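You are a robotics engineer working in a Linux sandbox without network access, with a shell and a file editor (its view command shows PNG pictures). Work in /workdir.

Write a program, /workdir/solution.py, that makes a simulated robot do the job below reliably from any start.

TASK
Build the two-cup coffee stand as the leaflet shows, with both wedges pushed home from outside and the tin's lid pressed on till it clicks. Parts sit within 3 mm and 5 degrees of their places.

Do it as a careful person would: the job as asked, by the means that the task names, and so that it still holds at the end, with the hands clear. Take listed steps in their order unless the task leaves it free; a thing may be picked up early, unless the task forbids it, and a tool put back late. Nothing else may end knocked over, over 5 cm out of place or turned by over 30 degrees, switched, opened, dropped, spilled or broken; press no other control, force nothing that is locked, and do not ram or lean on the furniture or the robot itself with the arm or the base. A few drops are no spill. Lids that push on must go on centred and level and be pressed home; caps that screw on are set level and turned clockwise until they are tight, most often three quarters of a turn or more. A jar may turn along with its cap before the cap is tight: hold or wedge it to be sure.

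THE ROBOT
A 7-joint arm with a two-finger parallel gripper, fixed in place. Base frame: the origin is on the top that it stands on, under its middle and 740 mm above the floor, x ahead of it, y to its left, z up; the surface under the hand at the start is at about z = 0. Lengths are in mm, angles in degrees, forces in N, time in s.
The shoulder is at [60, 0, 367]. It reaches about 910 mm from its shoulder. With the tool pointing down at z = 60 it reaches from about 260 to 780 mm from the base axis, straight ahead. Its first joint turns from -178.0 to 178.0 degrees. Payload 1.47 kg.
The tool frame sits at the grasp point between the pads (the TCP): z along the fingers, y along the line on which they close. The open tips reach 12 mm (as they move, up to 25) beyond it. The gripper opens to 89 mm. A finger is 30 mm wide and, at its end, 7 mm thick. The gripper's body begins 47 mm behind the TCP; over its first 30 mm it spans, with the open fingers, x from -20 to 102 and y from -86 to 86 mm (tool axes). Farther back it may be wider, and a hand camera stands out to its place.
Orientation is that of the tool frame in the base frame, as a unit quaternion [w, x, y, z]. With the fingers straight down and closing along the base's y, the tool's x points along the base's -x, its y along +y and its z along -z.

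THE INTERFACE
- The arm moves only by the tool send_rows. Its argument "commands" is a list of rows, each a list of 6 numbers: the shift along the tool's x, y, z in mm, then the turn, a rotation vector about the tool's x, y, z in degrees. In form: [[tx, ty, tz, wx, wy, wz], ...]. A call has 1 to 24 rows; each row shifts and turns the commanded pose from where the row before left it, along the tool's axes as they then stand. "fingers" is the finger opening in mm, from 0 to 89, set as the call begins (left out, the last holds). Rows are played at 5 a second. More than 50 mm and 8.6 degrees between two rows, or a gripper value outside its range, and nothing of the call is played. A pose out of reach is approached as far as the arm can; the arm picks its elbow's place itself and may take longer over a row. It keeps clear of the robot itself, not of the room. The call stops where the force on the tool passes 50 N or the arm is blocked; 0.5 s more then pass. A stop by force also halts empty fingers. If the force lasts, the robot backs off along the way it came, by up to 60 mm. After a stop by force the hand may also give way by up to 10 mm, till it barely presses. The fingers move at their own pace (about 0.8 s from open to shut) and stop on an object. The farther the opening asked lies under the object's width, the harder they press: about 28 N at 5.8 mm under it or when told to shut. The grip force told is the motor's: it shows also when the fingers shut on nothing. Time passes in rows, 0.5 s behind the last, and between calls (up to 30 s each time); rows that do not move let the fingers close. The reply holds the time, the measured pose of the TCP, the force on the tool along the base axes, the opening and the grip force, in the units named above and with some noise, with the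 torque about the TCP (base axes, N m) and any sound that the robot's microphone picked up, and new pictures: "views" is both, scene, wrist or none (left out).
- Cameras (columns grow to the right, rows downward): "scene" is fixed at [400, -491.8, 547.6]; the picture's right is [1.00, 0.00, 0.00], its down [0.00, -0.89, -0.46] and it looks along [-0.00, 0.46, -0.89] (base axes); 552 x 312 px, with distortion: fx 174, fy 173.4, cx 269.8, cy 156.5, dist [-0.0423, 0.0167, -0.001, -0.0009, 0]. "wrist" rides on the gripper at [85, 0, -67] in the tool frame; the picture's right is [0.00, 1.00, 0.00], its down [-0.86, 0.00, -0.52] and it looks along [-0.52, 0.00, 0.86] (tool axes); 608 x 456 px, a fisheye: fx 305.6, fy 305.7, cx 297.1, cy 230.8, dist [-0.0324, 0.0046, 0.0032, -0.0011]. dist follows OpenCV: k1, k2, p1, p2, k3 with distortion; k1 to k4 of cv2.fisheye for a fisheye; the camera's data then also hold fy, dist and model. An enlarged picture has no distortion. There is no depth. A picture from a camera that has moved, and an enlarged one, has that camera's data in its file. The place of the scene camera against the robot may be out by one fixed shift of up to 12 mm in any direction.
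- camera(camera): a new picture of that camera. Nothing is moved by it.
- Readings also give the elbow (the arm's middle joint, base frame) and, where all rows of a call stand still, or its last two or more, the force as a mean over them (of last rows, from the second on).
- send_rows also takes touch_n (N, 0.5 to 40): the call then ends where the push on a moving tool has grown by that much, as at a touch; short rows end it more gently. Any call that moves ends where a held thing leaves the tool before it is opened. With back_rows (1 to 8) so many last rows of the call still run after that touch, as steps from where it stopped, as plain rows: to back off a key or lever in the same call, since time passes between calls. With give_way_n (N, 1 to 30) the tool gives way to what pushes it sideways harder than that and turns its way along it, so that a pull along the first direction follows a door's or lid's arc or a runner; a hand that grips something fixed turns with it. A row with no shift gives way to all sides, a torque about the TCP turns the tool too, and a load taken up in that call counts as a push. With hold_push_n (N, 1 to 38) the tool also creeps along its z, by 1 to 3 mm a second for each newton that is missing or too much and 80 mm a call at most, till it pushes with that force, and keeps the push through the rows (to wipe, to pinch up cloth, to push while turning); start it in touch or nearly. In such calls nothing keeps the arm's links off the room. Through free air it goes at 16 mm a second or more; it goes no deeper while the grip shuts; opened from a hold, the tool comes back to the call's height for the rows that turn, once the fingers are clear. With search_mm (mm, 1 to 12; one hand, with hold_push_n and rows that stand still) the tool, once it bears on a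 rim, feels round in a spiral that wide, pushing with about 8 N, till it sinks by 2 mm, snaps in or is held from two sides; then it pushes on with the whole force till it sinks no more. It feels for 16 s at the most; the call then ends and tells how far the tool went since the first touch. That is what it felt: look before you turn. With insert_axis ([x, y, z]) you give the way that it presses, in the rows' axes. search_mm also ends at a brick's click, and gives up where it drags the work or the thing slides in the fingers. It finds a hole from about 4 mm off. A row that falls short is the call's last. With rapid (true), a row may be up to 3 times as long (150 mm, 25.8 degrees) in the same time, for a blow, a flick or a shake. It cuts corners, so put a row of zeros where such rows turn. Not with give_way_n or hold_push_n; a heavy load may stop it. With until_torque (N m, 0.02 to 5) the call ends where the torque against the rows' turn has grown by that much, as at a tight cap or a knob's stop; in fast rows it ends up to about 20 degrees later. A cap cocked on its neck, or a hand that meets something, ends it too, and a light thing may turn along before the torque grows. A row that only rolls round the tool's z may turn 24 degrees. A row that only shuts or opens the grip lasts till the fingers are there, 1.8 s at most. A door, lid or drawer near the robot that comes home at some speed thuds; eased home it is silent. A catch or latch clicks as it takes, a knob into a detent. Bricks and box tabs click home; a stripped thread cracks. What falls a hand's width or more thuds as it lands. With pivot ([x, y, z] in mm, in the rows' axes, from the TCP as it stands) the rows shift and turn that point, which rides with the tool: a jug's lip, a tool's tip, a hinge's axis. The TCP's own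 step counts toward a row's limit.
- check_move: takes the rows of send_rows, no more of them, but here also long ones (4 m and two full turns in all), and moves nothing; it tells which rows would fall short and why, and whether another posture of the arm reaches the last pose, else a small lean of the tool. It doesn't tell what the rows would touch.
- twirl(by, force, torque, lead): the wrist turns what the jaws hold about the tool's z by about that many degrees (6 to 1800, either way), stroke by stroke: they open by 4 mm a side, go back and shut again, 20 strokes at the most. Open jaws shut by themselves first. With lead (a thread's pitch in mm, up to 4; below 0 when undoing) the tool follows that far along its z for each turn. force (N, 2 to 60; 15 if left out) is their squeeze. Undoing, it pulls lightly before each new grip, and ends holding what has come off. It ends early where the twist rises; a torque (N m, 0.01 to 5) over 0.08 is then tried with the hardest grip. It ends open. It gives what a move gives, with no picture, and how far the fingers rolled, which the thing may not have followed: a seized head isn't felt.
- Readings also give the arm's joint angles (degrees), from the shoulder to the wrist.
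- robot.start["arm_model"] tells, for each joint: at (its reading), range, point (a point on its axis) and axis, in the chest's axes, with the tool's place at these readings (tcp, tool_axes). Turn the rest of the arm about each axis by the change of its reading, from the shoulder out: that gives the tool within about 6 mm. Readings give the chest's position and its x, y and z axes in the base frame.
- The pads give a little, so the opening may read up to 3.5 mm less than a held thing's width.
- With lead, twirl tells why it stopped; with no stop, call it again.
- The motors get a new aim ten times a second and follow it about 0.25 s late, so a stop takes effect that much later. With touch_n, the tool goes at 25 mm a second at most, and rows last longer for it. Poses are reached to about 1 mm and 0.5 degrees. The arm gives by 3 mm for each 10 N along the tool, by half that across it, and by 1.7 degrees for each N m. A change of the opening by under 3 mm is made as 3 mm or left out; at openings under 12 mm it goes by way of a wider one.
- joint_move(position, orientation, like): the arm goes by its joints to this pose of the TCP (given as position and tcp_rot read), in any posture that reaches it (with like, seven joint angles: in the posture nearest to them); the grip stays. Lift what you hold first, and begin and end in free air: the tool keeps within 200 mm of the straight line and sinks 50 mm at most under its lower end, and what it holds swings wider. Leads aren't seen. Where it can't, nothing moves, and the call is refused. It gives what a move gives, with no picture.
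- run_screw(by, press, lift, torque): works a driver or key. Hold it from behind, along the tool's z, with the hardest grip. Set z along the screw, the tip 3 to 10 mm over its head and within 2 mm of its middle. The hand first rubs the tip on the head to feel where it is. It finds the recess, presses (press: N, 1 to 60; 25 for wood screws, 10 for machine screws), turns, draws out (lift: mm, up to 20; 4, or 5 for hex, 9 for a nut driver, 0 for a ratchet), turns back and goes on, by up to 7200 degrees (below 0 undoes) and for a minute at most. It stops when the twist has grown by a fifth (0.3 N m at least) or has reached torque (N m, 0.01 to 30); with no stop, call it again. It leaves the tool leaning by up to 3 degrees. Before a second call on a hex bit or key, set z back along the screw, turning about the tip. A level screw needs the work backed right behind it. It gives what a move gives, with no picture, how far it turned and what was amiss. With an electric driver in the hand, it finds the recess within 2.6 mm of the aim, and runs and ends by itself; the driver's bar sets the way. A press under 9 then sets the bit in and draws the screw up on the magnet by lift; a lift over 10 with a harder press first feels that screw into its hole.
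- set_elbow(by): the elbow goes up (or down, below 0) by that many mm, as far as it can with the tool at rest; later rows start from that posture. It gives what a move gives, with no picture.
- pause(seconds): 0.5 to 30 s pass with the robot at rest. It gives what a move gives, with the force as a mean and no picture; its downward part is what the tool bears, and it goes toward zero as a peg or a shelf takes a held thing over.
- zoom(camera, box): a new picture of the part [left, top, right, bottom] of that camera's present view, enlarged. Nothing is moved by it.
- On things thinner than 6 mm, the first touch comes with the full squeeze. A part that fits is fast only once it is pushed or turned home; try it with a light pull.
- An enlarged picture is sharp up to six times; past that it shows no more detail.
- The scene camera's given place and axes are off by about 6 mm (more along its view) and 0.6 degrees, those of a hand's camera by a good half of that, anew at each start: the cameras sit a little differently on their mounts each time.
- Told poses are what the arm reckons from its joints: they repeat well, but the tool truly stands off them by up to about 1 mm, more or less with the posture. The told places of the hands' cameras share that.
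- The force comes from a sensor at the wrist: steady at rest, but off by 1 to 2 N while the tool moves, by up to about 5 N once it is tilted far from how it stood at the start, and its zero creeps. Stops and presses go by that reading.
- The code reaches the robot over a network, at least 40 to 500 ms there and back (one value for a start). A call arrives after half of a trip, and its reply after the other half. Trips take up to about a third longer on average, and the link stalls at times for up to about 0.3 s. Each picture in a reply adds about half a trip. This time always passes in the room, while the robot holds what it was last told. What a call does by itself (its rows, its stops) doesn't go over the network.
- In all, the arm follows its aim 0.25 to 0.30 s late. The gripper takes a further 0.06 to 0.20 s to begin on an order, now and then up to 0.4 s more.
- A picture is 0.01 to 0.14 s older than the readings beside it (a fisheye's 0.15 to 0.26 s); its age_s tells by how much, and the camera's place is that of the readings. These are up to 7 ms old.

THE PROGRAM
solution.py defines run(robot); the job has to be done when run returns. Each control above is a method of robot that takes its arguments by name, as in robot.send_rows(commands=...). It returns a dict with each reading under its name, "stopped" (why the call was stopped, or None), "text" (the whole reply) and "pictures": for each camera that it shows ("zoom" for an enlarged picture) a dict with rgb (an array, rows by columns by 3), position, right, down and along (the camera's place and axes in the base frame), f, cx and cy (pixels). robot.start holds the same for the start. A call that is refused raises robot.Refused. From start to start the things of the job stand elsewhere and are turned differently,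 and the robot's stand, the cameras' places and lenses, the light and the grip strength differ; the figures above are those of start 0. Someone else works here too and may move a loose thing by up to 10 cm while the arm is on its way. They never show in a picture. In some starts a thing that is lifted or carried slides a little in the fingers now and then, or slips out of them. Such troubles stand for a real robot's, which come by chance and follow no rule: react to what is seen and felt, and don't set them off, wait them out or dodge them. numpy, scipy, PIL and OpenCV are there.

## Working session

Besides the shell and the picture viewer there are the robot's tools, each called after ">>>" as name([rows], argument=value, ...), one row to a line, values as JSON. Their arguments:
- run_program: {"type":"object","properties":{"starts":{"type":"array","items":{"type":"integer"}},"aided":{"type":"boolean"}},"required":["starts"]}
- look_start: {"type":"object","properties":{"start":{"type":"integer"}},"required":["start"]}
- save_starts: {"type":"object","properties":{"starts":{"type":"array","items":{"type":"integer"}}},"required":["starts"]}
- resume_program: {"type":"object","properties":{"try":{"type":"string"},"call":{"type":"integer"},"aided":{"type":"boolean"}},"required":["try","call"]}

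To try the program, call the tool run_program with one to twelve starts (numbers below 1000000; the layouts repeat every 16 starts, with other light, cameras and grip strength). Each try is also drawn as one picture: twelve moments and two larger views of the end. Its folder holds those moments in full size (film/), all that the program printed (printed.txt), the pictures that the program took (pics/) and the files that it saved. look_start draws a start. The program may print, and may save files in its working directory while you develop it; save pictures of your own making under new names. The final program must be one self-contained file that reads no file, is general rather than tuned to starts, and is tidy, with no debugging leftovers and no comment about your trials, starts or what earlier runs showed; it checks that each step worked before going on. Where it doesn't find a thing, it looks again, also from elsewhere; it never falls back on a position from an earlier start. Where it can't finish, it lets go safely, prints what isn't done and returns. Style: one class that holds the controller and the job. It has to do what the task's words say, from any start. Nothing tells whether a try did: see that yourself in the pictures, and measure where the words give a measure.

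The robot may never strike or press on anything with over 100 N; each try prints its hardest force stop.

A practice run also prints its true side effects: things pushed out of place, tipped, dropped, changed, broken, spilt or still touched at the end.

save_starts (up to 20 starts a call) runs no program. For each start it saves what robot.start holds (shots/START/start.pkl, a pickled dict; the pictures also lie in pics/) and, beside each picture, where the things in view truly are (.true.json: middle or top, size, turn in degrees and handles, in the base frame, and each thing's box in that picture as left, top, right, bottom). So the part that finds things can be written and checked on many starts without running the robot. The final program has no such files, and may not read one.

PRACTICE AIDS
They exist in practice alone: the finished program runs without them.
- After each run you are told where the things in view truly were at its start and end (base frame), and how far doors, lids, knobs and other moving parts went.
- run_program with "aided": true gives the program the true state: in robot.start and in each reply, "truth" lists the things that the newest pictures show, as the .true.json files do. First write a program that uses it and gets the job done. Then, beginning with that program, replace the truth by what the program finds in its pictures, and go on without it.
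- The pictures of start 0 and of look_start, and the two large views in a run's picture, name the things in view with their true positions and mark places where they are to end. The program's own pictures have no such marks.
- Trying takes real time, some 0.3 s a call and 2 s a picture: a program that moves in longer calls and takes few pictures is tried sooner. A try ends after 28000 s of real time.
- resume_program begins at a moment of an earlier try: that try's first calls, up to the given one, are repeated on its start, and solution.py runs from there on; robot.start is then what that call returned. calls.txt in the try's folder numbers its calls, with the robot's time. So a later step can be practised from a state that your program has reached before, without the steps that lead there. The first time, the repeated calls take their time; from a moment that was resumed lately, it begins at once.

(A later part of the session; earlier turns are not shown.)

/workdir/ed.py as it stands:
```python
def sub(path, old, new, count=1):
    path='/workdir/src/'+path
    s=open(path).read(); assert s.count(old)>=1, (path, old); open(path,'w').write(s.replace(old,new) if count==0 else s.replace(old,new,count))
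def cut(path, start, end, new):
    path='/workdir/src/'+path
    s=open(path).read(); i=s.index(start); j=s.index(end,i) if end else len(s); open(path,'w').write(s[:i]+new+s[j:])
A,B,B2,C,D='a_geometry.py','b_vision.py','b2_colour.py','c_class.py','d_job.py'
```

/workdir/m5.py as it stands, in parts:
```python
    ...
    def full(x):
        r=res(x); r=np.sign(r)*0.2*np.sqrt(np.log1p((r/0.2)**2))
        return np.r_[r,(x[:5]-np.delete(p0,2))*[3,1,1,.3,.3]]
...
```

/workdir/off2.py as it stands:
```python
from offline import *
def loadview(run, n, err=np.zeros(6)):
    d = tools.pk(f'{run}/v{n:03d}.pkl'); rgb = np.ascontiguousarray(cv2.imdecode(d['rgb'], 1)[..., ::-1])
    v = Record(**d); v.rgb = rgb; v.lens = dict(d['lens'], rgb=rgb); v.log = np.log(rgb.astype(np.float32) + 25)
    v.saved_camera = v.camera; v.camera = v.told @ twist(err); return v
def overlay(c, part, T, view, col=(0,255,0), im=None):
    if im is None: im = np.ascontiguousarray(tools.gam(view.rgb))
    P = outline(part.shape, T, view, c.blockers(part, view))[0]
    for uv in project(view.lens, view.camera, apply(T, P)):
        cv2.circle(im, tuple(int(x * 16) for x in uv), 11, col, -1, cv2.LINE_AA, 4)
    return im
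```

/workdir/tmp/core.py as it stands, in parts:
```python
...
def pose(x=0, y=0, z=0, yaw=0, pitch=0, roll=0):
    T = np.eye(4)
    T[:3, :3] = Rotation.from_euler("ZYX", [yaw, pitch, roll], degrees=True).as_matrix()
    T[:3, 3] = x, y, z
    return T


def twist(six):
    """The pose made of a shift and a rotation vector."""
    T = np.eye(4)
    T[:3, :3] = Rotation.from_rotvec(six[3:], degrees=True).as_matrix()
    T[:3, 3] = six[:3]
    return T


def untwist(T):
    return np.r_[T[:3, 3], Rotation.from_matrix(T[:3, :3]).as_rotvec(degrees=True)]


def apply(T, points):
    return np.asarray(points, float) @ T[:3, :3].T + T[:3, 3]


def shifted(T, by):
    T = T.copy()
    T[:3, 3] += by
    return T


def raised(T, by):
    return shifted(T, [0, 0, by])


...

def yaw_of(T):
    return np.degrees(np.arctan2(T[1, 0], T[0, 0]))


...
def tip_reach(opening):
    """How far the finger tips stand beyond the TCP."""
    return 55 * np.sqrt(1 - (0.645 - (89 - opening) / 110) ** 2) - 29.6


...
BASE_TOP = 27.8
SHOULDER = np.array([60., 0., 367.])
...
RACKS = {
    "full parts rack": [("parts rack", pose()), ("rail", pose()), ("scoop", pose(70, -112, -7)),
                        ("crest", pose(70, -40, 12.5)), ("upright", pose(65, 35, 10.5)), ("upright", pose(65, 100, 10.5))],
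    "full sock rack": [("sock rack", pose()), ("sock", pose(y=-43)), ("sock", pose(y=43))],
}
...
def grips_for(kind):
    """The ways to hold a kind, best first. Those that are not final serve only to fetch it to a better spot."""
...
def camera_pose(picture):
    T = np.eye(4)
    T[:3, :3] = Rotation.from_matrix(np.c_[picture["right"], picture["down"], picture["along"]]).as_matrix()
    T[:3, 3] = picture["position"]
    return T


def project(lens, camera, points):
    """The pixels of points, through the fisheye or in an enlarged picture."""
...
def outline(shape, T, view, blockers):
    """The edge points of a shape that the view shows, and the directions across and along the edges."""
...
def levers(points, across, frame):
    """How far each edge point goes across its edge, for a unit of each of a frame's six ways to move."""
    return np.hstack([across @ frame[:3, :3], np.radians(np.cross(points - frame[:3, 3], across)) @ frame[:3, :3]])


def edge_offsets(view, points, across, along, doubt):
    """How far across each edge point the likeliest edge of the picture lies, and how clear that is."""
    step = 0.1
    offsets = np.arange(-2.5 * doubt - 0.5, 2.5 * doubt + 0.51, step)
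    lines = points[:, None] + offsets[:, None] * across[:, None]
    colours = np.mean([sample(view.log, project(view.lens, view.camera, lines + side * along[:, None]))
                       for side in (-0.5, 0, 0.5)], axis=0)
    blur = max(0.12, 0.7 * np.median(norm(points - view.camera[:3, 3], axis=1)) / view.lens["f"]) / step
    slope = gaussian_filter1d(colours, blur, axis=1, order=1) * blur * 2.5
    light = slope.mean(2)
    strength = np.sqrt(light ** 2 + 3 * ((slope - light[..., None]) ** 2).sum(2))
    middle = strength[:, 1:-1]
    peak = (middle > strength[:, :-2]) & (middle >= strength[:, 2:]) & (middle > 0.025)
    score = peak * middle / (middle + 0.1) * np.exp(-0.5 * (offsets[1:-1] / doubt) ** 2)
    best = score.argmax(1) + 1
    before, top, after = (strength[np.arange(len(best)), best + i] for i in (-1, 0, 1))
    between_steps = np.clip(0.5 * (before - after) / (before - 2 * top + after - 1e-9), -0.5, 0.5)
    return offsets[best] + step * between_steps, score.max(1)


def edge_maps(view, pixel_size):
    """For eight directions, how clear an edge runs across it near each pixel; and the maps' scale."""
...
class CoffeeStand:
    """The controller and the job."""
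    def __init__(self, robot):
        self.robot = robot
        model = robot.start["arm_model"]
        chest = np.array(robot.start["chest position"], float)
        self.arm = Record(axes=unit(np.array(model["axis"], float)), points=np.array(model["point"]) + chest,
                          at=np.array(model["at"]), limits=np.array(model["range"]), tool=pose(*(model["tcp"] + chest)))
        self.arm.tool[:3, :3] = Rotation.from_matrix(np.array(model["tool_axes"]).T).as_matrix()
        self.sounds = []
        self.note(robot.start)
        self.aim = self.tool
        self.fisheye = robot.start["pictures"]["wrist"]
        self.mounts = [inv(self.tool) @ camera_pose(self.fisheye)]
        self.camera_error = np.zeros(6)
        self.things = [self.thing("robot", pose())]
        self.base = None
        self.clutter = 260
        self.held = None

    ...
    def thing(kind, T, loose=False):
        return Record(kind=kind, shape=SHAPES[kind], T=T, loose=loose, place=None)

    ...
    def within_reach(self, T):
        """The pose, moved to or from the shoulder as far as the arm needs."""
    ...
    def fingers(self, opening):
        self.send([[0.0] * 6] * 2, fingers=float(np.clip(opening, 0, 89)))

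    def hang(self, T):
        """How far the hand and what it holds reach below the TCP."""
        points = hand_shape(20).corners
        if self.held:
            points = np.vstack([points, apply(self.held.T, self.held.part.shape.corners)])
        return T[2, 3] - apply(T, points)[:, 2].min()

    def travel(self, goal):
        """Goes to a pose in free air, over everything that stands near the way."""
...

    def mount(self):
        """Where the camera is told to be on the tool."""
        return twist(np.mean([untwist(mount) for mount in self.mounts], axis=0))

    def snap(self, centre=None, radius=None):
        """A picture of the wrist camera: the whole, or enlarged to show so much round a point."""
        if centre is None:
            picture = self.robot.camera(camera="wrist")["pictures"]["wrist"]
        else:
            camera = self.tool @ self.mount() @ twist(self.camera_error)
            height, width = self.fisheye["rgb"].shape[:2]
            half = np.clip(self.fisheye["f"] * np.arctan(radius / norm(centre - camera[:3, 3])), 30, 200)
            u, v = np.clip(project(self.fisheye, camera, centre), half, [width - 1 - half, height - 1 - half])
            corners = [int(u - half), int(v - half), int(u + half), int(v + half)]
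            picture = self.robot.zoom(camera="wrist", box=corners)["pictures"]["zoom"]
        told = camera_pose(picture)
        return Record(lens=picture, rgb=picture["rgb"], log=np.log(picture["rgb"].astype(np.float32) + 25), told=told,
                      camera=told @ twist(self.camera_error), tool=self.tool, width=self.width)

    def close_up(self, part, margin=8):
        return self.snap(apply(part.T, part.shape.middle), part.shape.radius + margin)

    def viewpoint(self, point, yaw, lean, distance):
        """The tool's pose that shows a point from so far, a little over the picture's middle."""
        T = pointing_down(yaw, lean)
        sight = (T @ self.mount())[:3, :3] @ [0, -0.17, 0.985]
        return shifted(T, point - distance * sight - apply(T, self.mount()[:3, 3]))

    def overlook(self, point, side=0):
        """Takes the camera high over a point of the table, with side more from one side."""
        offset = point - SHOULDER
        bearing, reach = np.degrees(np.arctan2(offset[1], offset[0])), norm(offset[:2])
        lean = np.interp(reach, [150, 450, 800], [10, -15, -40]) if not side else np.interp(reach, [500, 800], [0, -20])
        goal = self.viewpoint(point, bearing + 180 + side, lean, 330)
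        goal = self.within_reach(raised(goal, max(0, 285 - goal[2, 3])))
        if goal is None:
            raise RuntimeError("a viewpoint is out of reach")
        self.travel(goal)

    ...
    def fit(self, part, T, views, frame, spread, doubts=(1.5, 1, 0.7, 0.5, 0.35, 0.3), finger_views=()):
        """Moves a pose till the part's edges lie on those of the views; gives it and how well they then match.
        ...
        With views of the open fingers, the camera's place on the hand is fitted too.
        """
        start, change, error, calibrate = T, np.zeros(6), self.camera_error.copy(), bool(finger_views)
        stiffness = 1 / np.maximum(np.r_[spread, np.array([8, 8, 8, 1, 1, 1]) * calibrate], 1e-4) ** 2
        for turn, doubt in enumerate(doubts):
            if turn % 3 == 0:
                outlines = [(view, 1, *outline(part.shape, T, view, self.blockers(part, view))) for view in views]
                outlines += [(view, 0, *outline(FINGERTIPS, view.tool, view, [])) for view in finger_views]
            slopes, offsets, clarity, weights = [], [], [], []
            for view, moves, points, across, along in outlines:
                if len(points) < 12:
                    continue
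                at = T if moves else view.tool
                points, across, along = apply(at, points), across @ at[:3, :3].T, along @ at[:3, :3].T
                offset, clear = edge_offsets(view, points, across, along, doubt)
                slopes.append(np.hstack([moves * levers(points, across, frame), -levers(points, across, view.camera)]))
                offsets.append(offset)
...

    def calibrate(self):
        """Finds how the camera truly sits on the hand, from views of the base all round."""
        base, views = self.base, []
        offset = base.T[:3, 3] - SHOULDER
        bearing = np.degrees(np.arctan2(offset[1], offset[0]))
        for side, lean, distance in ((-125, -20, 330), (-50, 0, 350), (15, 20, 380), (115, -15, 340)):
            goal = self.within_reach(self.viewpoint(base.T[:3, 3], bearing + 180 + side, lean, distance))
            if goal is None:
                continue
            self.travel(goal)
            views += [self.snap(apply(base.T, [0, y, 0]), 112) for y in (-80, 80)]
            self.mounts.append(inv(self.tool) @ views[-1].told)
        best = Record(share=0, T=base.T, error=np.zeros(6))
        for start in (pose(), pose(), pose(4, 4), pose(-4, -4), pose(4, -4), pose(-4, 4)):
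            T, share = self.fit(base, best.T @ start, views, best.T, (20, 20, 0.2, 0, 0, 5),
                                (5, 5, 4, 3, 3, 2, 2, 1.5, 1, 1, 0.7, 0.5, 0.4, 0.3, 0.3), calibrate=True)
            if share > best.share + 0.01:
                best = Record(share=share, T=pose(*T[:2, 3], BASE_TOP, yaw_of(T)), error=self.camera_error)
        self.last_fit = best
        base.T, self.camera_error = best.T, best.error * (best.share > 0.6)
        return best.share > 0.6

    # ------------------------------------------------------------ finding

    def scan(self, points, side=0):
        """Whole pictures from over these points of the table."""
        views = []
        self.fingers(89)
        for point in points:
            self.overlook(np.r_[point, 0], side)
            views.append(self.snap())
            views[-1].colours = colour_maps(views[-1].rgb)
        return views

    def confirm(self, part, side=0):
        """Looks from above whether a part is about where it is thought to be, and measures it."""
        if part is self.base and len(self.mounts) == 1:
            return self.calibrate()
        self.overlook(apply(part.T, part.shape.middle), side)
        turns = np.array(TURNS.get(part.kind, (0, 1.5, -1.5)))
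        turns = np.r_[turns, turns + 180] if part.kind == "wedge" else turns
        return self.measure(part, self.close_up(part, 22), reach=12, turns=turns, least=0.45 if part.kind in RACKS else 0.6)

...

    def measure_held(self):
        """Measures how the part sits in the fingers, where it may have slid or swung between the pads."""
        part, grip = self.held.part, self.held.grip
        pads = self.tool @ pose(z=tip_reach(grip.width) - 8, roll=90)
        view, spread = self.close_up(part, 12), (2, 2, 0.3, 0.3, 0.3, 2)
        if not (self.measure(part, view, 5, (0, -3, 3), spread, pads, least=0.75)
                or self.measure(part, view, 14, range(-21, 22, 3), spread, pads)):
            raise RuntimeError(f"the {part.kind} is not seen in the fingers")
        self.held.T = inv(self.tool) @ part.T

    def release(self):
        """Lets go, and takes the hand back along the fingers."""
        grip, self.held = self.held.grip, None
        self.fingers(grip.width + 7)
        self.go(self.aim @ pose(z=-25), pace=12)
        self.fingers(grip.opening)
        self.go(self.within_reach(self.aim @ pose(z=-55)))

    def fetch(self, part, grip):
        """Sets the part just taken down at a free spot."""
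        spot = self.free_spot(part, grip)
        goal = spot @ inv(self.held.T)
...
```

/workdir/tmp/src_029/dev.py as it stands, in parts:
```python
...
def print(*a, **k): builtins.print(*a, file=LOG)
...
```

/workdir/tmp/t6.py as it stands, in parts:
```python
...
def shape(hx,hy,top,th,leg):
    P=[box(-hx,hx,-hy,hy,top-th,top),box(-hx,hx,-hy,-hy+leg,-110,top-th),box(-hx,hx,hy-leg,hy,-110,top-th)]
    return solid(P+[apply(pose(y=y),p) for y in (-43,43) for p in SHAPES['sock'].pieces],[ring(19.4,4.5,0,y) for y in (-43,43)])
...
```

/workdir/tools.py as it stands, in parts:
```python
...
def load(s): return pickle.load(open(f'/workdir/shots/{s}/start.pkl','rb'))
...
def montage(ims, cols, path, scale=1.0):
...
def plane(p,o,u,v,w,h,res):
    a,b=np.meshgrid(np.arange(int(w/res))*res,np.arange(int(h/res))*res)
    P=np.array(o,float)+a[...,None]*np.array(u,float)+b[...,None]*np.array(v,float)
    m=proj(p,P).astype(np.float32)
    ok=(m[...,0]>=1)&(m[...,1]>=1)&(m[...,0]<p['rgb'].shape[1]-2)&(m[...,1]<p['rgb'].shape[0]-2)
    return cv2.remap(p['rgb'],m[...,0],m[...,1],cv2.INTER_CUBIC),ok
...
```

View /workdir/tmp/a.png

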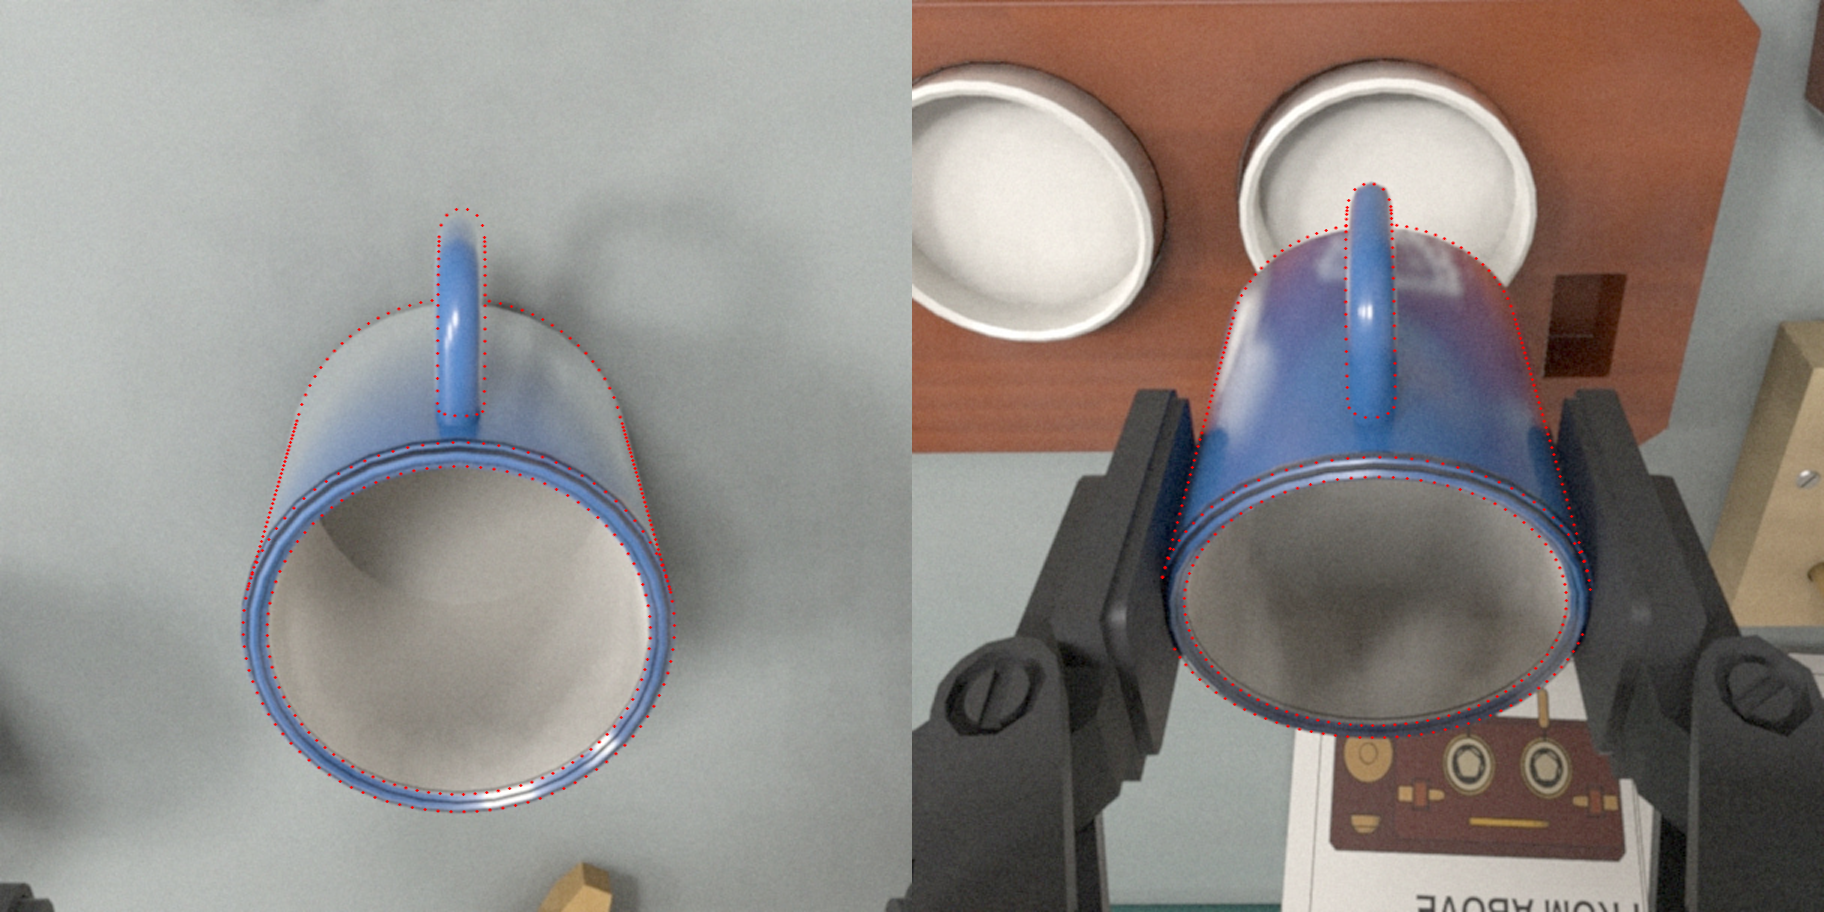

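```bash
cd /workdir && grep -n -B7 -A6 "TROUBLE" runs/029_start10/log.txt | cut -c1-330 | head -40; grep -h "snap\|heard" runs/029_start*/log.txt | cut -c1-250 | head -8
```

```text
152- v80 upright ok 0.89 at [440.74 195.29  22.5    0.39   0.    -0.  ] d [ 1.03  0.08 -0.   -0.    0.    0.35] (0.2s)
153- v81 upright ok 0.94 at [440.15 194.72  22.5    0.38   0.     0.  ] d [-0.6  -0.56 -0.    0.    0.   -0.01] (0.0s)
154- v82 upright ok 0.94 at [ 333.88 -116.29   88.64    0.26    0.92   -0.09] d [-2.27 -1.02 -0.36 -0.2   0.93 -0.12] (0.3s)
155- v83 base ok 1.00 at [ 315.29 -250.3    27.8     0.14    0.     -0.  ] d [ 0.52  0.27  0.   -0.    0.   -0.01] (0.0s)
156- v84 upright ok 0.93 at [ 338.47 -114.87   57.85    0.26   -0.56    0.23] d [ 2.55  0.5   0.51  0.21 -0.68  0.  ] (0.3s)
157-  before press [ 0.06 -0.03 -1.25  0.12  0.01  0.24] (20,) {}
158-  after press [  4.9   -1.23 -11.53   0.12  -0.68   0.12]
159:TROUBLE 387 539.9 a move ended early: out of reach | t: 539.9 position: [327.4, -115.9, 212.3] tcp_rot: [0.0, 1.0, 0.001, 0.002] force: [0.3, -0.5, 0.4] moment: [0.09, 0.05, 0.01] gripper_width: 25.0 finger_force: 0.1 joint angles: [-21.3, -25.2, -2.4, 161.8, -1.3, 43.2, -22.7] elbow: [-13.1, 26.0, 654.9] joints allow a turn
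160-Trying again, since a move ended early: out of reach.
161-FIND AGAIN upright [ 341.86 -116.46   16.27    0.26   -0.68    0.12]
162- v85 upright ok 0.70 at [ 335.97 -114.22   16.27    0.47   -0.68    0.12] d [-5.87  2.27  0.06  0.    0.    0.2 ] (0.5s)
163-FOUND [ 335.97 -114.22   16.27    0.47   -0.68    0.12]
164- grip upright #0 lean 0 yaw -180 spin 0 room 25.0
165- v86 upright ok 0.81 at [ 337.2  -114.66   16.27   -1.03   -0.68    0.12] d [ 1.22 -0.45 -0.01 -0.02 -0.   -1.5 ] (0.2s)
--
264- v118 crest ok 0.97 at [444.76  52.36  24.5    0.23   0.    -0.  ] d [-0.07 -2.85 -0.   -0.   -0.    0.19] (0.1s)
265- v119 crest ok 0.96 at [444.44  52.65  24.5    0.33   0.    -0.  ] d [-0.32  0.29  0.    0.   -0.    0.1 ] (0.0s)
266- v120 crest ok 0.82 at [ 351.75 -214.22  259.38    0.3    -0.05    0.53] d [-0.04  1.23 -0.92  0.53 -0.05 -0.02] (0.1s)
267- v121 board ok 0.81 at [ 311.46 -215.57  188.19    0.18   -0.61    0.07] d [-1.66 -0.5   0.02 -0.   -0.   -0.  ] (0.0s)
268- v122 crest MISS 0.74 at [ 350.75 -211.68  228.17   -0.01   -0.12    0.29] d [-0.72  3.59 -0.99  0.41  0.09 -0.31] (0.1s)
269- v122 crest ok 0.96 at [ 351.47 -227.15  225.63    0.22   -0.09  -21.4 ] d [ -0.09 -11.88  -3.57 -21.28   0.14  -0.06] (0.4s)
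270-   #607 t846.4 send_ {'touch_n': 6} p[349.7, -224.6, 276.4] F[0.4, -0.2, 0.7] w0.0/20.8 q[-37, -5, -9, 130, 15, 70, 37] stopped in row 4: the held thing left the tool; the commanded pose is now t 
271:TROUBLE 607 846.4 the crest slipped out of the fingers | t: 846.4 position: [349.7, -224.6, 276.4] tcp_rot: [-0.131, 0.696, -0.695, -0.125] force: [0.4, -0.2, 0.7] moment: [0.01, 0.07, 0.0] gripper_width: 0.0 finger_force: 20.8 joint angles: [-36.9, -4.8, -9.3, 130.2, 14.8, 70.2, 36.8] elbow: [75.9, -23.0, 663.0] joints allo
272-Trying again, since the crest slipped out of the fingers.
273-FIND AGAIN crest [ 349.97 -215.96  224.25    0.1    -0.37    0.19]
274- v123 crest ok 0.90 at [ 355.08 -214.82  224.25   -0.73   -0.37    0.19] d [ 5.11  1.13 -0.04 -0.01 -0.   -0.83] (0.2s)
275-FOUND [ 355.08 -214.82  224.25   -0.73   -0.37    0.19]
276- grip crest #0 lean 0 yaw 89 spin 0 room 25.0
277- v124 crest ok 0.89 at [ 355.25 -214.39  224.25   -0.67   -0.37    0.19] d [ 0.16  0.43 -0.    0.    0.    0.07] (0.1s)
278- v125 crest ok 0.79 at [ 355.53 -214.56  224.25   -0.35   -0.37    0.19] d [ 0.29 -0.17 -0.    0.    0.    0.32] (0.0s)
279- v126 crest ok 0.84 at [ 350.88 -214.51  262.13   -0.15   -0.01   -2.9 ] d [-0.63  0.76  2.08 -3.08 -0.12 -0.21] (0.1s)
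280-   #625 t869.1 send_ {'touch_n': 4} p[352.3, -217.0, 283.1] F[0.1, -0.1, 1.1] w6.1/26.6 q[-35, -16, -2, 141, 1, 56, 52] stopped in row 1: the force on the tool changed by as much as was asked; th 
281:TROUBLE 626 870.1 a move ended early: stopped in row 1: the force on the tool changed by as much as was asked; the commanded pose now lies on the row's line, as far along as the tool got | t: 870.1 position: [351.8, -215.6, 298.7] tcp_rot: [-0.011, 0.708, -0.706, -0.011] force: [0.4, 0.3, 0.3] moment: [-0.03, 0.08, 0.01] gri
282-Trying again, since a move ended early: stopped in row 1: the force on the tool changed by as much as was asked; the commanded pose now lies on the row's line, as far along as the tool got.
283- v127 crest ok 0.93 at [ 351.69 -215.93  259.96   -0.24    0.23   -0.17] d [-0.22 -0.73 -0.25 -0.11  0.16 -0.18] (0.1s)
284-   #631 t876.9 send_ {'touch_n': 4} p[353.4, -218.3, 283.1] F[0.3, -0.3, 0.9] w6.1/26.7 q[-35, -16, -3, 140, 2, 57, 51] stopped in row 2: the force on the tool changed by as much as was asked; th 
285:TROUBLE 632 877.9 a move ended early: stopped in row 2: the force on the tool changed by as much as was asked; the commanded pose now lies on the row's line, as far along as the tool got | t: 877.9 position: [353.2, -217.8, 298.2] tcp_rot: [-0.02, 0.71, -0.703, -0.016] force: [0.0, -0.6, 0.5] moment: [0.09, 0.01, 0.01] gripp
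286-Trying again, since a move ended early: stopped in row 2: the force on the tool changed by as much as was asked; the commanded pose now lies on the row's line, as far along as the tool got.
287- v128 crest ok 0.91 at [ 351.77 -216.22  260.58    0.12   -0.01   -0.23] d [-0.13 -0.74 -0.08 -0.14  0.17 -0.2 ] (0.1s)
288-   #637 t884.5 send_ {'touch_n': 4} p[352.8, -217.4, 282.9] F[0.6, -0.7, 0.8] w6.1/27.4 q[-37, -16, -1, 141, 3, 57, 50] stopped in row 1: the force on the tool changed by as much as was asked; th 
   #325 t455.2 send_ {'touch_n': 38} p[291.5, -378.1, 112.7] F[-0.3, 0.2, 2.3] w19.2/27.8 q[-60, 18, 2, 134, -2, 28, 48] stopped in row 11: the force on the tool changed by as much as was asked; t {'heard': 'snap'}
  SEATED lid [ 0.44  0.08 -0.01  0.06 -0.07  0.  ] nominal [-0.02 -0.39  0.4 ] ['snap']
   #325 t464.4 send_ {'touch_n': 38} p[292.2, -376.9, 112.0] F[0.2, 1.0, 1.9] w19.8/24.1 q[-57, 18, -1, 135, 1, 27, -44] stopped in row 11: the force on the tool changed by as much as was asked; t {'heard': 'snap'}
  SEATED lid [ 0.81  0.75 -0.    0.04 -0.04 -0.07] nominal [-0.87 -0.37  0.31] ['snap']
   #559 t859.0 send_ {'touch_n': 38} p[291.3, -377.4, 112.3] F[-1.1, 0.2, 1.6] w19.2/28.1 q[-62, 18, 4, 135, -3, 27, 34] stopped in row 10: the force on the tool changed by as much as was asked; t {'heard': 'snap'}
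  SEATED lid [ 1.08 -0.96  0.17  0.06 -0.23 -0.01] nominal [ 0.65 -0.73  0.9 ] ['snap']
   #325 t514.0 send_ {'touch_n': 38} p[291.1, -377.5, 112.5] F[0.0, 0.5, 2.1] w19.2/23.0 q[-59, 18, 1, 135, -1, 27, 33] stopped in row 11: the force on the tool changed by as much as was asked; t {'heard': 'snap'}
  SEATED lid [ 0.62 -0.58 -0.11 -0.01  0.   -0.01] nominal [ 0.19 -0.19  0.72] ['snap']
```

```bash
cd /workdir && python - <<'E'
from ed import *
# ---- vision
sub(B,'''    """How far across each edge point the likeliest edge of the picture lies, and how clear that is."""''','''    """How far across each edge point the likeliest edge of the picture lies, and how strong that is."""''')
sub(B,'''    return offsets[best] + step * between_steps, score.max(1)
''','''    return offsets[best] + step * between_steps, top * peak.any(1)


def evenly(slopes):
    """Weights for edge points, so that the few which alone pin a way to move count for more."""
    leverage = (slopes @ inv(slopes.T @ slopes + 0.1 * np.eye(slopes.shape[1])) * slopes).sum(1)
    return 0.5 / len(slopes) + 0.5 * leverage / leverage.sum()
''')
sub(A,'''def yaw_of(T):''','''def turned(T, frame, angle):
    """The pose, turned about the z axis of a frame."""
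    return frame @ pose(yaw=angle) @ inv(frame) @ T


def yaw_of(T):''')
sub(C,'''        self.mounts = [inv(self.tool) @ camera_pose(self.fisheye)]
''','''        self.mount = inv(self.tool) @ camera_pose(self.fisheye)
        self.calibrated = False
''')
cut(C,'    def mount(self):','    def snap(','')
sub(C,'self.mount()','self.mount',0)
sub(C,'camera=told @ twist(self.camera_error), tool=self.tool, width=self.width)','''camera=told @ twist(self.camera_error), width=self.width,
                      tool=told @ inv(self.mount) if self.calibrated else self.tool)''')
cut(C,'''            slopes, offsets, clarity, weights = [], [], [], []''','''    def calibrate(self):''','''            slopes, offsets, strengths, weights = [], [], [], []
            for view, moves, points, across, along in outlines:
                if len(points) < 25:
                    continue
                at = T if moves else view.tool
                points, across, along = apply(at, points), across @ at[:3, :3].T, along @ at[:3, :3].T
                offset, strength = edge_offsets(view, points, across, along, doubt)
                slopes.append(np.hstack([moves * levers(points, across, frame), -levers(points, across, view.camera)]))
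                offsets.append(offset)
                strengths.append(strength)
                weights.append(np.full(len(points), (400 if moves else 1200) / len(points)))
            if not slopes:
                return start, 0.0
            slopes, (offsets, strengths, weights) = np.vstack(slopes), map(np.concatenate, (offsets, strengths, weights))
            weights *= strengths / (strengths + 0.1) * np.exp(-0.5 * (offsets / doubt) ** 2)
            step = np.zeros(12)
            for _ in range(4):
                trust = weights / (1 + ((offsets - slopes @ step) / (0.5 * doubt)) ** 2)
                step = np.linalg.solve(slopes.T @ (slopes * trust[:, None]) + np.diag(stiffness),
                                       slopes.T @ (trust * offsets) - stiffness * np.r_[change, error * calibrate])
            change += step[:6]
            T = frame @ twist(change) @ inv(frame) @ start
            if calibrate:
                self.camera_error = error = error + step[6:]
                for view in [*views, *finger_views]:
                    view.camera = view.told @ twist(error)
        matched = np.clip(strengths / 0.045 - 1, 0, 1) * (np.abs(offsets - slopes @ step) < 0.4)
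        return T, evenly(slopes[:, [0, 1, 5]]) @ matched

    def search(self, part, view, seeds, frame, reach):
        """The likeliest few poses of a part that lies like one of the seeds, but shifted in frame's xy plane."""
        maps, scale = edge_maps(view, norm(apply(seeds[0], part.shape.middle) - view.camera[:3, 3]) / view.lens["f"])
        steps = np.arange(-reach, reach + 0.1, 1.0)
        shifts = np.stack(np.meshgrid(steps, steps), -1).reshape(-1, 2)
        blockers, found = self.blockers(part, view), []
        for T in seeds:
            points, across, _ = outline(part.shape, T, view, blockers)
            if len(points) < 25:
                continue
            every = 1 + len(points) // 200
            points, across = apply(T, points[::every]), across[::every] @ T[:3, :3].T
            pixels = project(view.lens, view.camera, points)
            normal, by_x, by_y = (project(view.lens, view.camera, points + way) - pixels
                                  for way in (across, frame[:3, 0], frame[:3, 1]))
            direction = np.round(np.arctan2(normal[:, 1], normal[:, 0]) * 8 / np.pi).astype(int) % 8
            moved = (pixels + 0.5 + shifts[:, None, :1] * by_x + shifts[:, None, 1:] * by_y) * scale
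            u, v = np.moveaxis(np.clip(moved, 0, np.array(maps.shape[:0:-1]) - 1).astype(int), -1, 0)
            scores = maps[direction, v, u] @ evenly(across @ frame[:3, :2]) - 0.03 * norm(shifts, axis=1) / reach
            for rank in range(2):
                best = scores.argmax()
                found.append((scores[best] - 0.03 * rank, shifted(T, frame[:3, :2] @ shifts[best])))
                scores[norm(shifts - shifts[best], axis=1) < 2.5] = -1
        return [T for _, T in sorted(found, key=lambda pair: -pair[0])[:min(3 + len(seeds), 12)]]

    def measure(self, part, view, reach=0, turns=(0,), spread=(3, 3, 0, 0, 0, 3), frame=None, least=0.42):
        """Updates a part's pose from a view, searching so far round it. False if its edges are not there."""
        frame = pose(*apply(part.T, part.shape.middle)) if frame is None else frame
        starts = self.search(part, view, [turned(part.T, frame, turn) for turn in turns], frame, reach) if reach else []
        fits = [self.fit(part, T, [view], frame, spread) for T in [part.T] + starts]
        T, score = max(fits, key=lambda fit: fit[1] + 0.02 * (fit is fits[0]))
        self.last_fit = Record(T=T, share=score)
        if score < least:
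            return False
        part.T = T
        return True

''')
cut(C,'    def calibrate(self):','    # ------------------------------------------------------------ finding','''    def calibrate(self):
        """Finds how the camera truly sits on the hand, from views of the fingers and of the base all round."""
        base, views, finger_views = self.base, [], []
        offset = base.T[:3, 3] - SHOULDER
        bearing = np.degrees(np.arctan2(offset[1], offset[0]))
        for side, lean, distance in ((-125, -20, 330), (-50, 0, 350), (15, 20, 380), (115, -15, 340)):
            goal = self.within_reach(self.viewpoint(base.T[:3, 3], bearing + 180 + side, lean, distance))
            if goal is None:
                continue
            self.travel(goal)
            self.fingers(89)
            views += [self.snap(apply(base.T, [0, y, 0]), 112) for y in (-80, 80)]
            finger_views.append(self.snap())
        self.mount = twist(np.mean([untwist(inv(view.tool) @ view.told) for view in finger_views]
                                   + [untwist(self.mount)], axis=0))
        for view in finger_views:
            view.tool = view.told @ inv(self.mount)
        best = Record(share=0, T=base.T, error=np.zeros(6))
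        for start in (pose(), pose(), pose(4, 4), pose(-4, -4), pose(4, -4), pose(-4, 4)):
            T, share = self.fit(base, best.T @ start, views, best.T, (20, 20, 0.2, 0, 0, 5),
                                (5, 5, 4, 3, 3, 2, 2, 1.5, 1, 1, 0.7, 0.5, 0.4, 0.3, 0.3), finger_views)
            if share > best.share + 0.01:
                best = Record(share=share, T=pose(*T[:2, 3], BASE_TOP, yaw_of(T)), error=self.camera_error)
            if best.share > 0.7 and start[0, 3]:
                break
        self.last_fit = best
        self.calibrated = best.share > 0.45
        base.T, self.camera_error = best.T, best.error * self.calibrated
        return self.calibrated

''')
sub(C,'if part is self.base and len(self.mounts) == 1:','if not self.calibrated:')
sub(C,'least=0.45 if part.kind in RACKS else 0.6)','least=0.25 if part.kind in RACKS else 0.42)')
sub(C,'''        views = []
        self.fingers(89)
''','''        views = []
        if not self.held:
            self.fingers(89)
''')
sub(C,'raised(goal, max(0, 285 - goal[2, 3]))','raised(goal, max(0, 260 + self.hang(goal) - goal[2, 3]))')
cut(D,'    def measure_held(self):','    def release(self):','''    def measure_held(self):
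        """Measures how the part sits in the fingers, where it may have slid or swung; gives how well it showed."""
        part, grip = self.held.part, self.held.grip
        view = self.close_up(part, 16)
        expected, pads = view.tool @ self.held.T, view.tool @ pose(z=tip_reach(grip.width) - 8, roll=90)
        part.T, best = self.fit(part, expected, [view], pads, (0.5, 0.5, 0.3, 0.2, 0.3, 0.3))
        first = best
        if best < 0.85:
            seeds = [turned(expected, pads, turn) for turn in (0, 1.5, -1.5, *range(-21, 22, 3))]
            seeds += [expected @ pose(yaw=turn) for turn in range(-16, 17, 4) if part.kind == "cup"]
            for start in self.search(part, view, seeds, pads, 16):
                T, score = self.fit(part, start, [view], pads, (1, 1, 0.3, 0.2, 0.3, 1))
                change = untwist(inv(pads) @ T @ inv(expected) @ pads)
                score -= 0.04 + 0.002 * norm(change[:3]) + 0.004 * norm(change[3:])
                if score > max(best, 0.4):
                    part.T, best = T, score
        self.last_fit = Record(T=part.T, share=best, first=first, view=view, expected=expected, pads=pads)
        self.held.T = inv(view.tool) @ part.T
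        return best

''')
E
cat > m8.py <<'E'
from off2 import *
cal=tools.pk('tmp/cal.pkl')
for r in sys.argv[1:]:
  r='runs/029_start'+r; prev=None
  for f in sorted(glob.glob(r+'/f*.pkl')):
    d=tools.pk(f); n=int(os.path.basename(f)[1:4])
    if d['k'].get('frame') is None and len(d['a'])<4: continue
    if len(d['a'])<4: continue
    v=loadview(r,n,cal[r])
    c=CoffeeStand(Record(start=tools.load(0))); c.things=[c.thing(k,T) for k,T,_ in v.things]; part=c.things[d['index']]
    c.held=Record(part=part,T=inv(v.tool)@d['was'],grip=grips_for(part.kind)[0]); c.close_up=lambda *a: v
    t=time.time(); s=c.measure_held(); L=c.last_fit
    ch=untwist(inv(L.pads)@L.T@inv(L.expected)@L.pads); old=untwist(inv(L.pads)@d['T']@inv(L.expected)@L.pads)
    if L.first!=s or s<.7 or abs(old[5])>2: print(r[14:],n,part.kind,f'{L.first:.2f} {s:.2f}',ch.round(1),'old',old[[0,1,5]].round(1),f'{time.time()-t:.1f}s')
E
OMP_NUM_THREADS=1 python m8.py 10 12 1 6 4 8
```

```text
10 46 cup 0.80 0.84 [-1.8 -0.2  0.1 -0.  -0.1  1.3] old [-1.5  0.4  2.2] 0.6s
10 52 cup 0.65 0.74 [ 0.4  0.9  0.2  0.  -0.   2.1] old [1.2 1.1 2.6] 0.6s
10 64 scoop 0.79 0.95 [ 1.8 -1.8  0.6  0.3  0.   1.3] old [ 1.3 -0.9  1.1] 0.3s
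10 78 upright 0.76 0.81 [-0.6 -0.2  0.2  0.1 -0.1 -0.4] old [-0.2 -0.1 -0.2] 0.6s
10 84 upright 0.57 0.86 [ 0.9 -1.4  0.2  0.1 -0.1 -0.5] old [ 0.4 -0.4 -0.7] 0.6s
10 88 upright 0.72 0.82 [ 3.  -7.2  0.1 -0.  -0.   2. ] old [ 1.3 -2.6  1.7] 0.6s
10 90 upright 0.73 0.82 [ 1.2 -3.9 -0.1  0.   0.   0.1] old [ 1.3 -3.4  0.2] 0.6s
10 120 crest 0.31 0.81 [ -3.9  16.9   0.1   0.   -0.1 -15.1] old [-0.9  0.9  0.5] 0.3s
10 122 crest 0.44 0.73 [ 7.8 -4.3 -0.6  0.1  0.2  6.1] old [  0.5   5.3 -21.3] 0.3s
10 126 crest 0.44 0.67 [  2.3   6.3  -0.4   0.    0.2 -21.3] old [-2.4 -2.  -3.1] 0.3s
10 127 crest 0.60 0.68 [  7.3 -11.6   0.1  -0.1   0.1   5.9] old [ 0.7  0.2 -0.1] 0.4s
10 128 crest 0.51 0.61 [  3.7  11.5  -0.1  -0.1   0.1 -21.1] old [ 0.7  0.  -0.1] 0.4s
10 129 crest 0.58 0.65 [ 8.  -9.8  0.3  0.   0.1 15. ] old [ 0.2  0.1 -0.1] 0.4s
10 130 crest 0.61 0.70 [ 8.  -9.8  0.2 -0.1 -0.  15. ] old [ 0.6  0.  -0.1] 0.4s
10 131 crest 0.62 0.75 [  5.2 -11.6   0.2   0.    0.    5.9] old [ 0.5 -3.  -3.1] 0.4s
10 132 crest 0.60 0.75 [ 3.3 -3.9  0.2 -0.   0.2 -0. ] old [ 2.  -2.1  3.1] 0.4s
12 30 dish 0.63 0.83 [-3.4  3.5 -0.3 -0.  -0.   2.5] old [0.  0.5 0.8] 0.5s
12 31 dish 0.26 0.78 [-3.6  1.6  0.  -0.  -0.   3.5] old [-2.5  0.9  3.1] 0.5s
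12 33 dish 0.80 0.83 [-0.5  0.1  0.4  0.  -0.  -0.2] old [-0.3  0.5  0.5] 0.5s
12 47 dish 0.61 0.80 [-3.4  2.5 -0.2 -0.   0.   2. ] old [-0.2 -0.4  0.3] 0.5s
12 48 dish 0.45 0.77 [-2.8  2.  -0.1 -0.   0.   2.5] old [ 0.2 -0.8  0.8] 0.5s
12 50 dish 0.61 0.81 [-2.8  2.5 -0.2 -0.   0.   1.5] old [-0.1  0.2  0.4] 0.5s
12 51 dish 0.58 0.77 [-3.1  2.   0.2  0.   0.   2.6] old [-2.4  1.7  2.4] 0.5s
12 65 cup 0.76 0.76 [-0.1 -0.2 -0.1  0.  -0.  -0. ] old [ 3.  -1.3 -2.4] 0.6s
12 69 cup 0.69 0.81 [-0.1  0.  -0.1  0.   0.   1.3] old [-2.8  2.6  4.7] 0.6s
12 71 cup 0.70 0.76 [ 3.5 -3.3 -0.1  0.  -0.  -2.5] old [ 0.2 -0.3 -0.7] 0.6s
12 75 tin 0.92 0.92 [ 0.2 -0.2 -0.3  0.   0.   0.2] old [-2.7  2.8 -2.5] 0.0s
12 77 tin 0.54 0.91 [ 2.5 -2.3 -0.2  0.  -0.   2.9] old [-0.6 -1.7 -2.5] 0.5s
12 81 scoop 0.63 0.81 [ 4.2 -3.8  0.7  0.3 -0.   2.5] old [ 3.5 -2.7  2.1] 0.3s
12 83 scoop 0.78 0.84 [ 1.3 -2.1  0.5  0.2  0.   0.4] old [ 0.4 -0.9 -0.1] 0.3s
12 93 upright 0.64 0.64 [-0.  -0.  -0.1  0.   0.   0. ] old [ 8.8 -8.6  9.1] 0.6s
12 95 upright 0.32 0.59 [-7.5  9.9 -0.   0.1 -0.  -9. ] old [-0.   1.2  0.1] 0.5s
12 96 upright 0.42 0.65 [-6.2  7.2 -0.1  0.1 -0.  -8.9] old [-0.6  0.4 -0.3] 0.5s
12 98 upright 0.35 0.44 [-8.   7.8 -0.   0.   0.  -8.7] old [ 0.2  0.3 -2.9] 0.5s
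12 99 upright 0.24 0.47 [-5.3  2.8  0.1  0.1 -0.1 -3.6] old [ -0.1 -10.3  20.5] 0.5s
12 101 upright 0.59 0.59 [ 0.  -0.   0.2 -0.  -0.1 -0. ] old [ 0.2  1.1 -1.6] 0.5s
12 105 upright 0.21 0.71 [-0.1  5.3 -0.2 -0.1  0.1  2.2] old [-2.4 11.4  0.2] 0.6s
12 107 upright 0.52 0.62 [ 2.3 -5.   0.1  0.1 -0.1  1.8] old [-2.5 -1.4 -3. ] 0.5s
1 28 dish 0.78 0.78 [-0.5 -0.5 -0.4 -0.   0.   0. ] old [-3.1  3.3  2.5] 0.5s
1 30 dish 0.63 0.80 [ 1.6 -3.3 -0.1  0.  -0.  -1.8] old [ 0.6 -0.9 -0.3] 0.5s
1 43 wedge 0.87 0.87 [-0.4 -0.2 -0.5  0.   0.2 -0. ] old [-11.1  -4.1 -10.2] 0.0s
6 52 cup 0.72 0.75 [-1.6  0.8 -0.1 -0.   0.   1.3] old [-2.7  1.5  2.9] 0.6s
6 54 cup 0.75 0.77 [ 1.7 -1.   0.1 -0.  -0.  -1.7] old [ 2.2 -1.3 -0.8] 0.6s
6 64 scoop 0.64 0.79 [ 6.2 -4.5  0.8  0.3 -0.1  3. ] old [ 1.  -0.6 -3.1] 0.3s
6 67 scoop 0.69 0.89 [ 1.  -1.8  0.3 -0.  -0.   5.4] old [-0.  -0.7  0.5] 0.4s
6 69 scoop 0.77 0.82 [ 1.9 -1.2  0.3 -0.  -0.   5.1] old [0.4 0.1 0.6] 0.3s
6 70 scoop 0.69 0.84 [ 1.  -1.8  0.4  0.  -0.   5.5] old [-0.8 -0.6  4.7] 0.3s
6 82 upright 0.59 0.75 [-1.3  1.6  0.4  0.2 -0.2 -0.4] old [-0.9  1.1 -0.4] 0.6s
6 84 upright 0.65 0.65 [-0.   0.1  0.3  0.2 -0.2  0.1] old [-0.1  0.1 -0.1] 0.6s
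6 90 upright 0.67 0.67 [ 0.   0.1  0.5  0.1 -0.2 -0. ] old [-1.4  0.7 -2.5] 0.5s
6 91 upright 0.38 0.60 [ 3.5 -2.4  0.3  0.2 -0.2  5.9] old [ 3.8 -3.   6. ] 0.6s
6 93 upright 0.49 0.54 [-2.1  1.8  0.4  0.2 -0.2 -1.6] old [-2.3  1.7 -3. ] 0.6s
6 94 upright 0.42 0.65 [-0.4  0.4  0.5  0.2 -0.2  3. ] old [ 2.1 -1.4  3.7] 0.6s
6 96 upright 0.65 0.65 [ 0.1  0.2  0.4  0.1 -0.2 -0. ] old [-2.7  1.9 -2.8] 0.5s
6 97 upright 0.41 0.67 [ 0.1 -0.1  0.4  0.1 -0.1  3.3] old [ 0.8 -0.7  3.5] 0.6s
6 99 upright 0.53 0.58 [ 3.7 -2.2  0.5  0.1 -0.2  1.1] old [ 3.3 -2.1  0.1] 0.5s
6 100 upright 0.57 0.73 [-3.2  1.9  0.3  0.  -0.1  1.7] old [-1.   0.4  2.4] 0.5s
6 106 rail 0.78 0.87 [ 0.1  1.2  0.5 -0.  -0.4 -2.6] old [ 0.  -0.1 -0.3] 0.5s
6 113 board 0.75 0.84 [ 1.2 -0.1 -0.   0.  -0.4  0.2] old [ 1.7 -0.7  0.1] 0.9s
6 114 board 0.77 0.78 [-0.8  0.6  0.1  0.2 -0.4 -0. ] old [-0.3 -0.  -0. ] 0.9s
6 120 wedge 0.86 0.86 [ 0.1  0.3  0.3  0.1 -0.1 -0. ] old [-1.4  1.  -2.5] 0.0s
6 132 crest 0.76 0.96 [ 0.5 -0.9  0.2  0.  -0.2  0. ] old [ 0.8 -1.4  0.3] 0.3s
6 158 sock 0.66 0.66 [-0.5 -0.   0.5  0.  -0.5 -0. ] old [-0.4  1.9 -3.2] 0.5s
4 46 cup 0.74 0.76 [-0.6 -0.6  0.2 -0.  -0.   0.9] old [-0.1 -0.6  2. ] 0.6s
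4 52 cup 0.74 0.82 [-0.7 -0.2  0.1 -0.  -0.   1.4] old [-0.4 -0.3  1.2] 0.6s
4 58 tin 0.81 0.89 [-0.1 -0.5 -0.3  0.   0.   0.6] old [-0.2 -0.3  0.7] 0.5s
4 64 scoop 0.80 0.93 [ 0.7 -1.1  0.7  0.2 -0.   1. ] old [ 0.1 -0.6  0.7] 0.3s
4 76 upright 0.76 0.81 [-0.6  1.  -0.1  0.1  0.  -0.2] old [-0.7  1.3 -0.2] 0.5s
4 78 upright 0.78 0.80 [-0.7  0.3  0.1  0.1 -0.  -0.3] old [ 0.  -0.2 -0. ] 0.6s
4 82 upright 0.80 0.82 [ 0.6 -0.2 -0.  -0.1  0.   0. ] old [ 0.1  0.1 -0.1] 0.6s
4 84 upright 0.80 0.84 [ 1.7 -1.4  0.   0.1 -0.   0.4] old [ 1.  -0.6  0.2] 0.6s
4 114 crest 0.78 0.96 [ 0.4 -1.4  0.   0.   0.  -0. ] old [ 0.4 -1.5  0. ] 0.3s
4 138 sock 0.79 0.89 [ 0.5 -0.8 -0.2 -0.   0.1  0.7] old [ 0.3  1.4 -2. ] 0.4s
4 140 sock 0.76 0.84 [ 0.2 -2.3  0.3  0.  -0.3  2.4] old [-0.1  0.5 -0.5] 0.4s
8 43 wedge 0.84 0.95 [-2.2  0.5 -0.2  0.  -0.2 -1.6] old [-0.7 -0.2 -0.4] 0.3s
8 46 cup 0.72 0.78 [-0.9 -0.4  0.3 -0.  -0.1  0.9] old [-0.2 -0.3  1.1] 0.6s
8 52 cup 0.81 0.86 [-0.9 -0.1  0.1  0.  -0.   1.3] old [-0.1  0.1  2. ] 0.6s
8 64 scoop 0.84 0.91 [ 0.  -0.4  0.5  0.2 -0.   0.7] old [ 3.1 -2.5  1.7] 0.3s
8 78 upright 0.69 0.78 [-0.5  0.1 -0.1 -0.   0.  -0.5] old [-0.1  0.4 -0.4] 0.6s
8 84 upright 0.68 0.81 [ 0.2 -1.3 -0.2  0.1  0.   0.1] old [ 0.4 -0.7  0. ] 0.6s
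8 88 rail 0.77 0.93 [-0.7  0.8  0.1 -0.  -0.2 -0.2] old [-0.2  0.2 -0.2] 0.5s
8 98 wedge 0.83 0.88 [ 0.2 -1.4 -0.1  0.  -0.1 -0.3] old [-0.9  0.6 -1.7] 0.3s
8 100 wedge 0.89 0.89 [-0.3 -0.4  0.  -0.   0.   0.1] old [ 0.9 -0.3  2.4] 0.0s
8 112 crest 0.70 0.95 [-0.8 -0.5  0.1  0.1 -0.1  0.1] old [ 0.4 -0.8  0.5] 0.2s
8 140 sock 0.69 0.77 [-0.3 -1.1  0.1  0.  -0.1 -0. ] old [-0.   2.5 -3.5] 0.5s
8 146 sock 0.82 0.85 [-0.  -1.4 -0.1 -0.   0.1  0.8] old [ 0.2 -0.7  0.2] 0.4s
```

```bash
cd /workdir && python - <<'E'
from off2 import *
cal=tools.pk('tmp/cal.pkl'); ims=[]
for r,n in (('4',114),('10',120),('10',122),('10',127)):
    r='runs/029_start'+r
    f=glob.glob(f'{r}/f{n:03d}*.pkl')[0]; d=tools.pk(f); v=loadview(r,n,cal[r])
    c=CoffeeStand(Record(start=tools.load(0))); c.things=[c.thing(k,T) for k,T,_ in v.things]; part=c.things[d['index']]
    c.held=Record(part=part,T=inv(v.tool)@d['was'],grip=grips_for(part.kind)[0]); c.close_up=lambda *a: v
    c.measure_held(); im=overlay(c,part,part.T,v); ims.append(im[:,150:460])
tools.montage(ims,4,'tmp/a.png',1.2)
E
```

```text
(no output)
```

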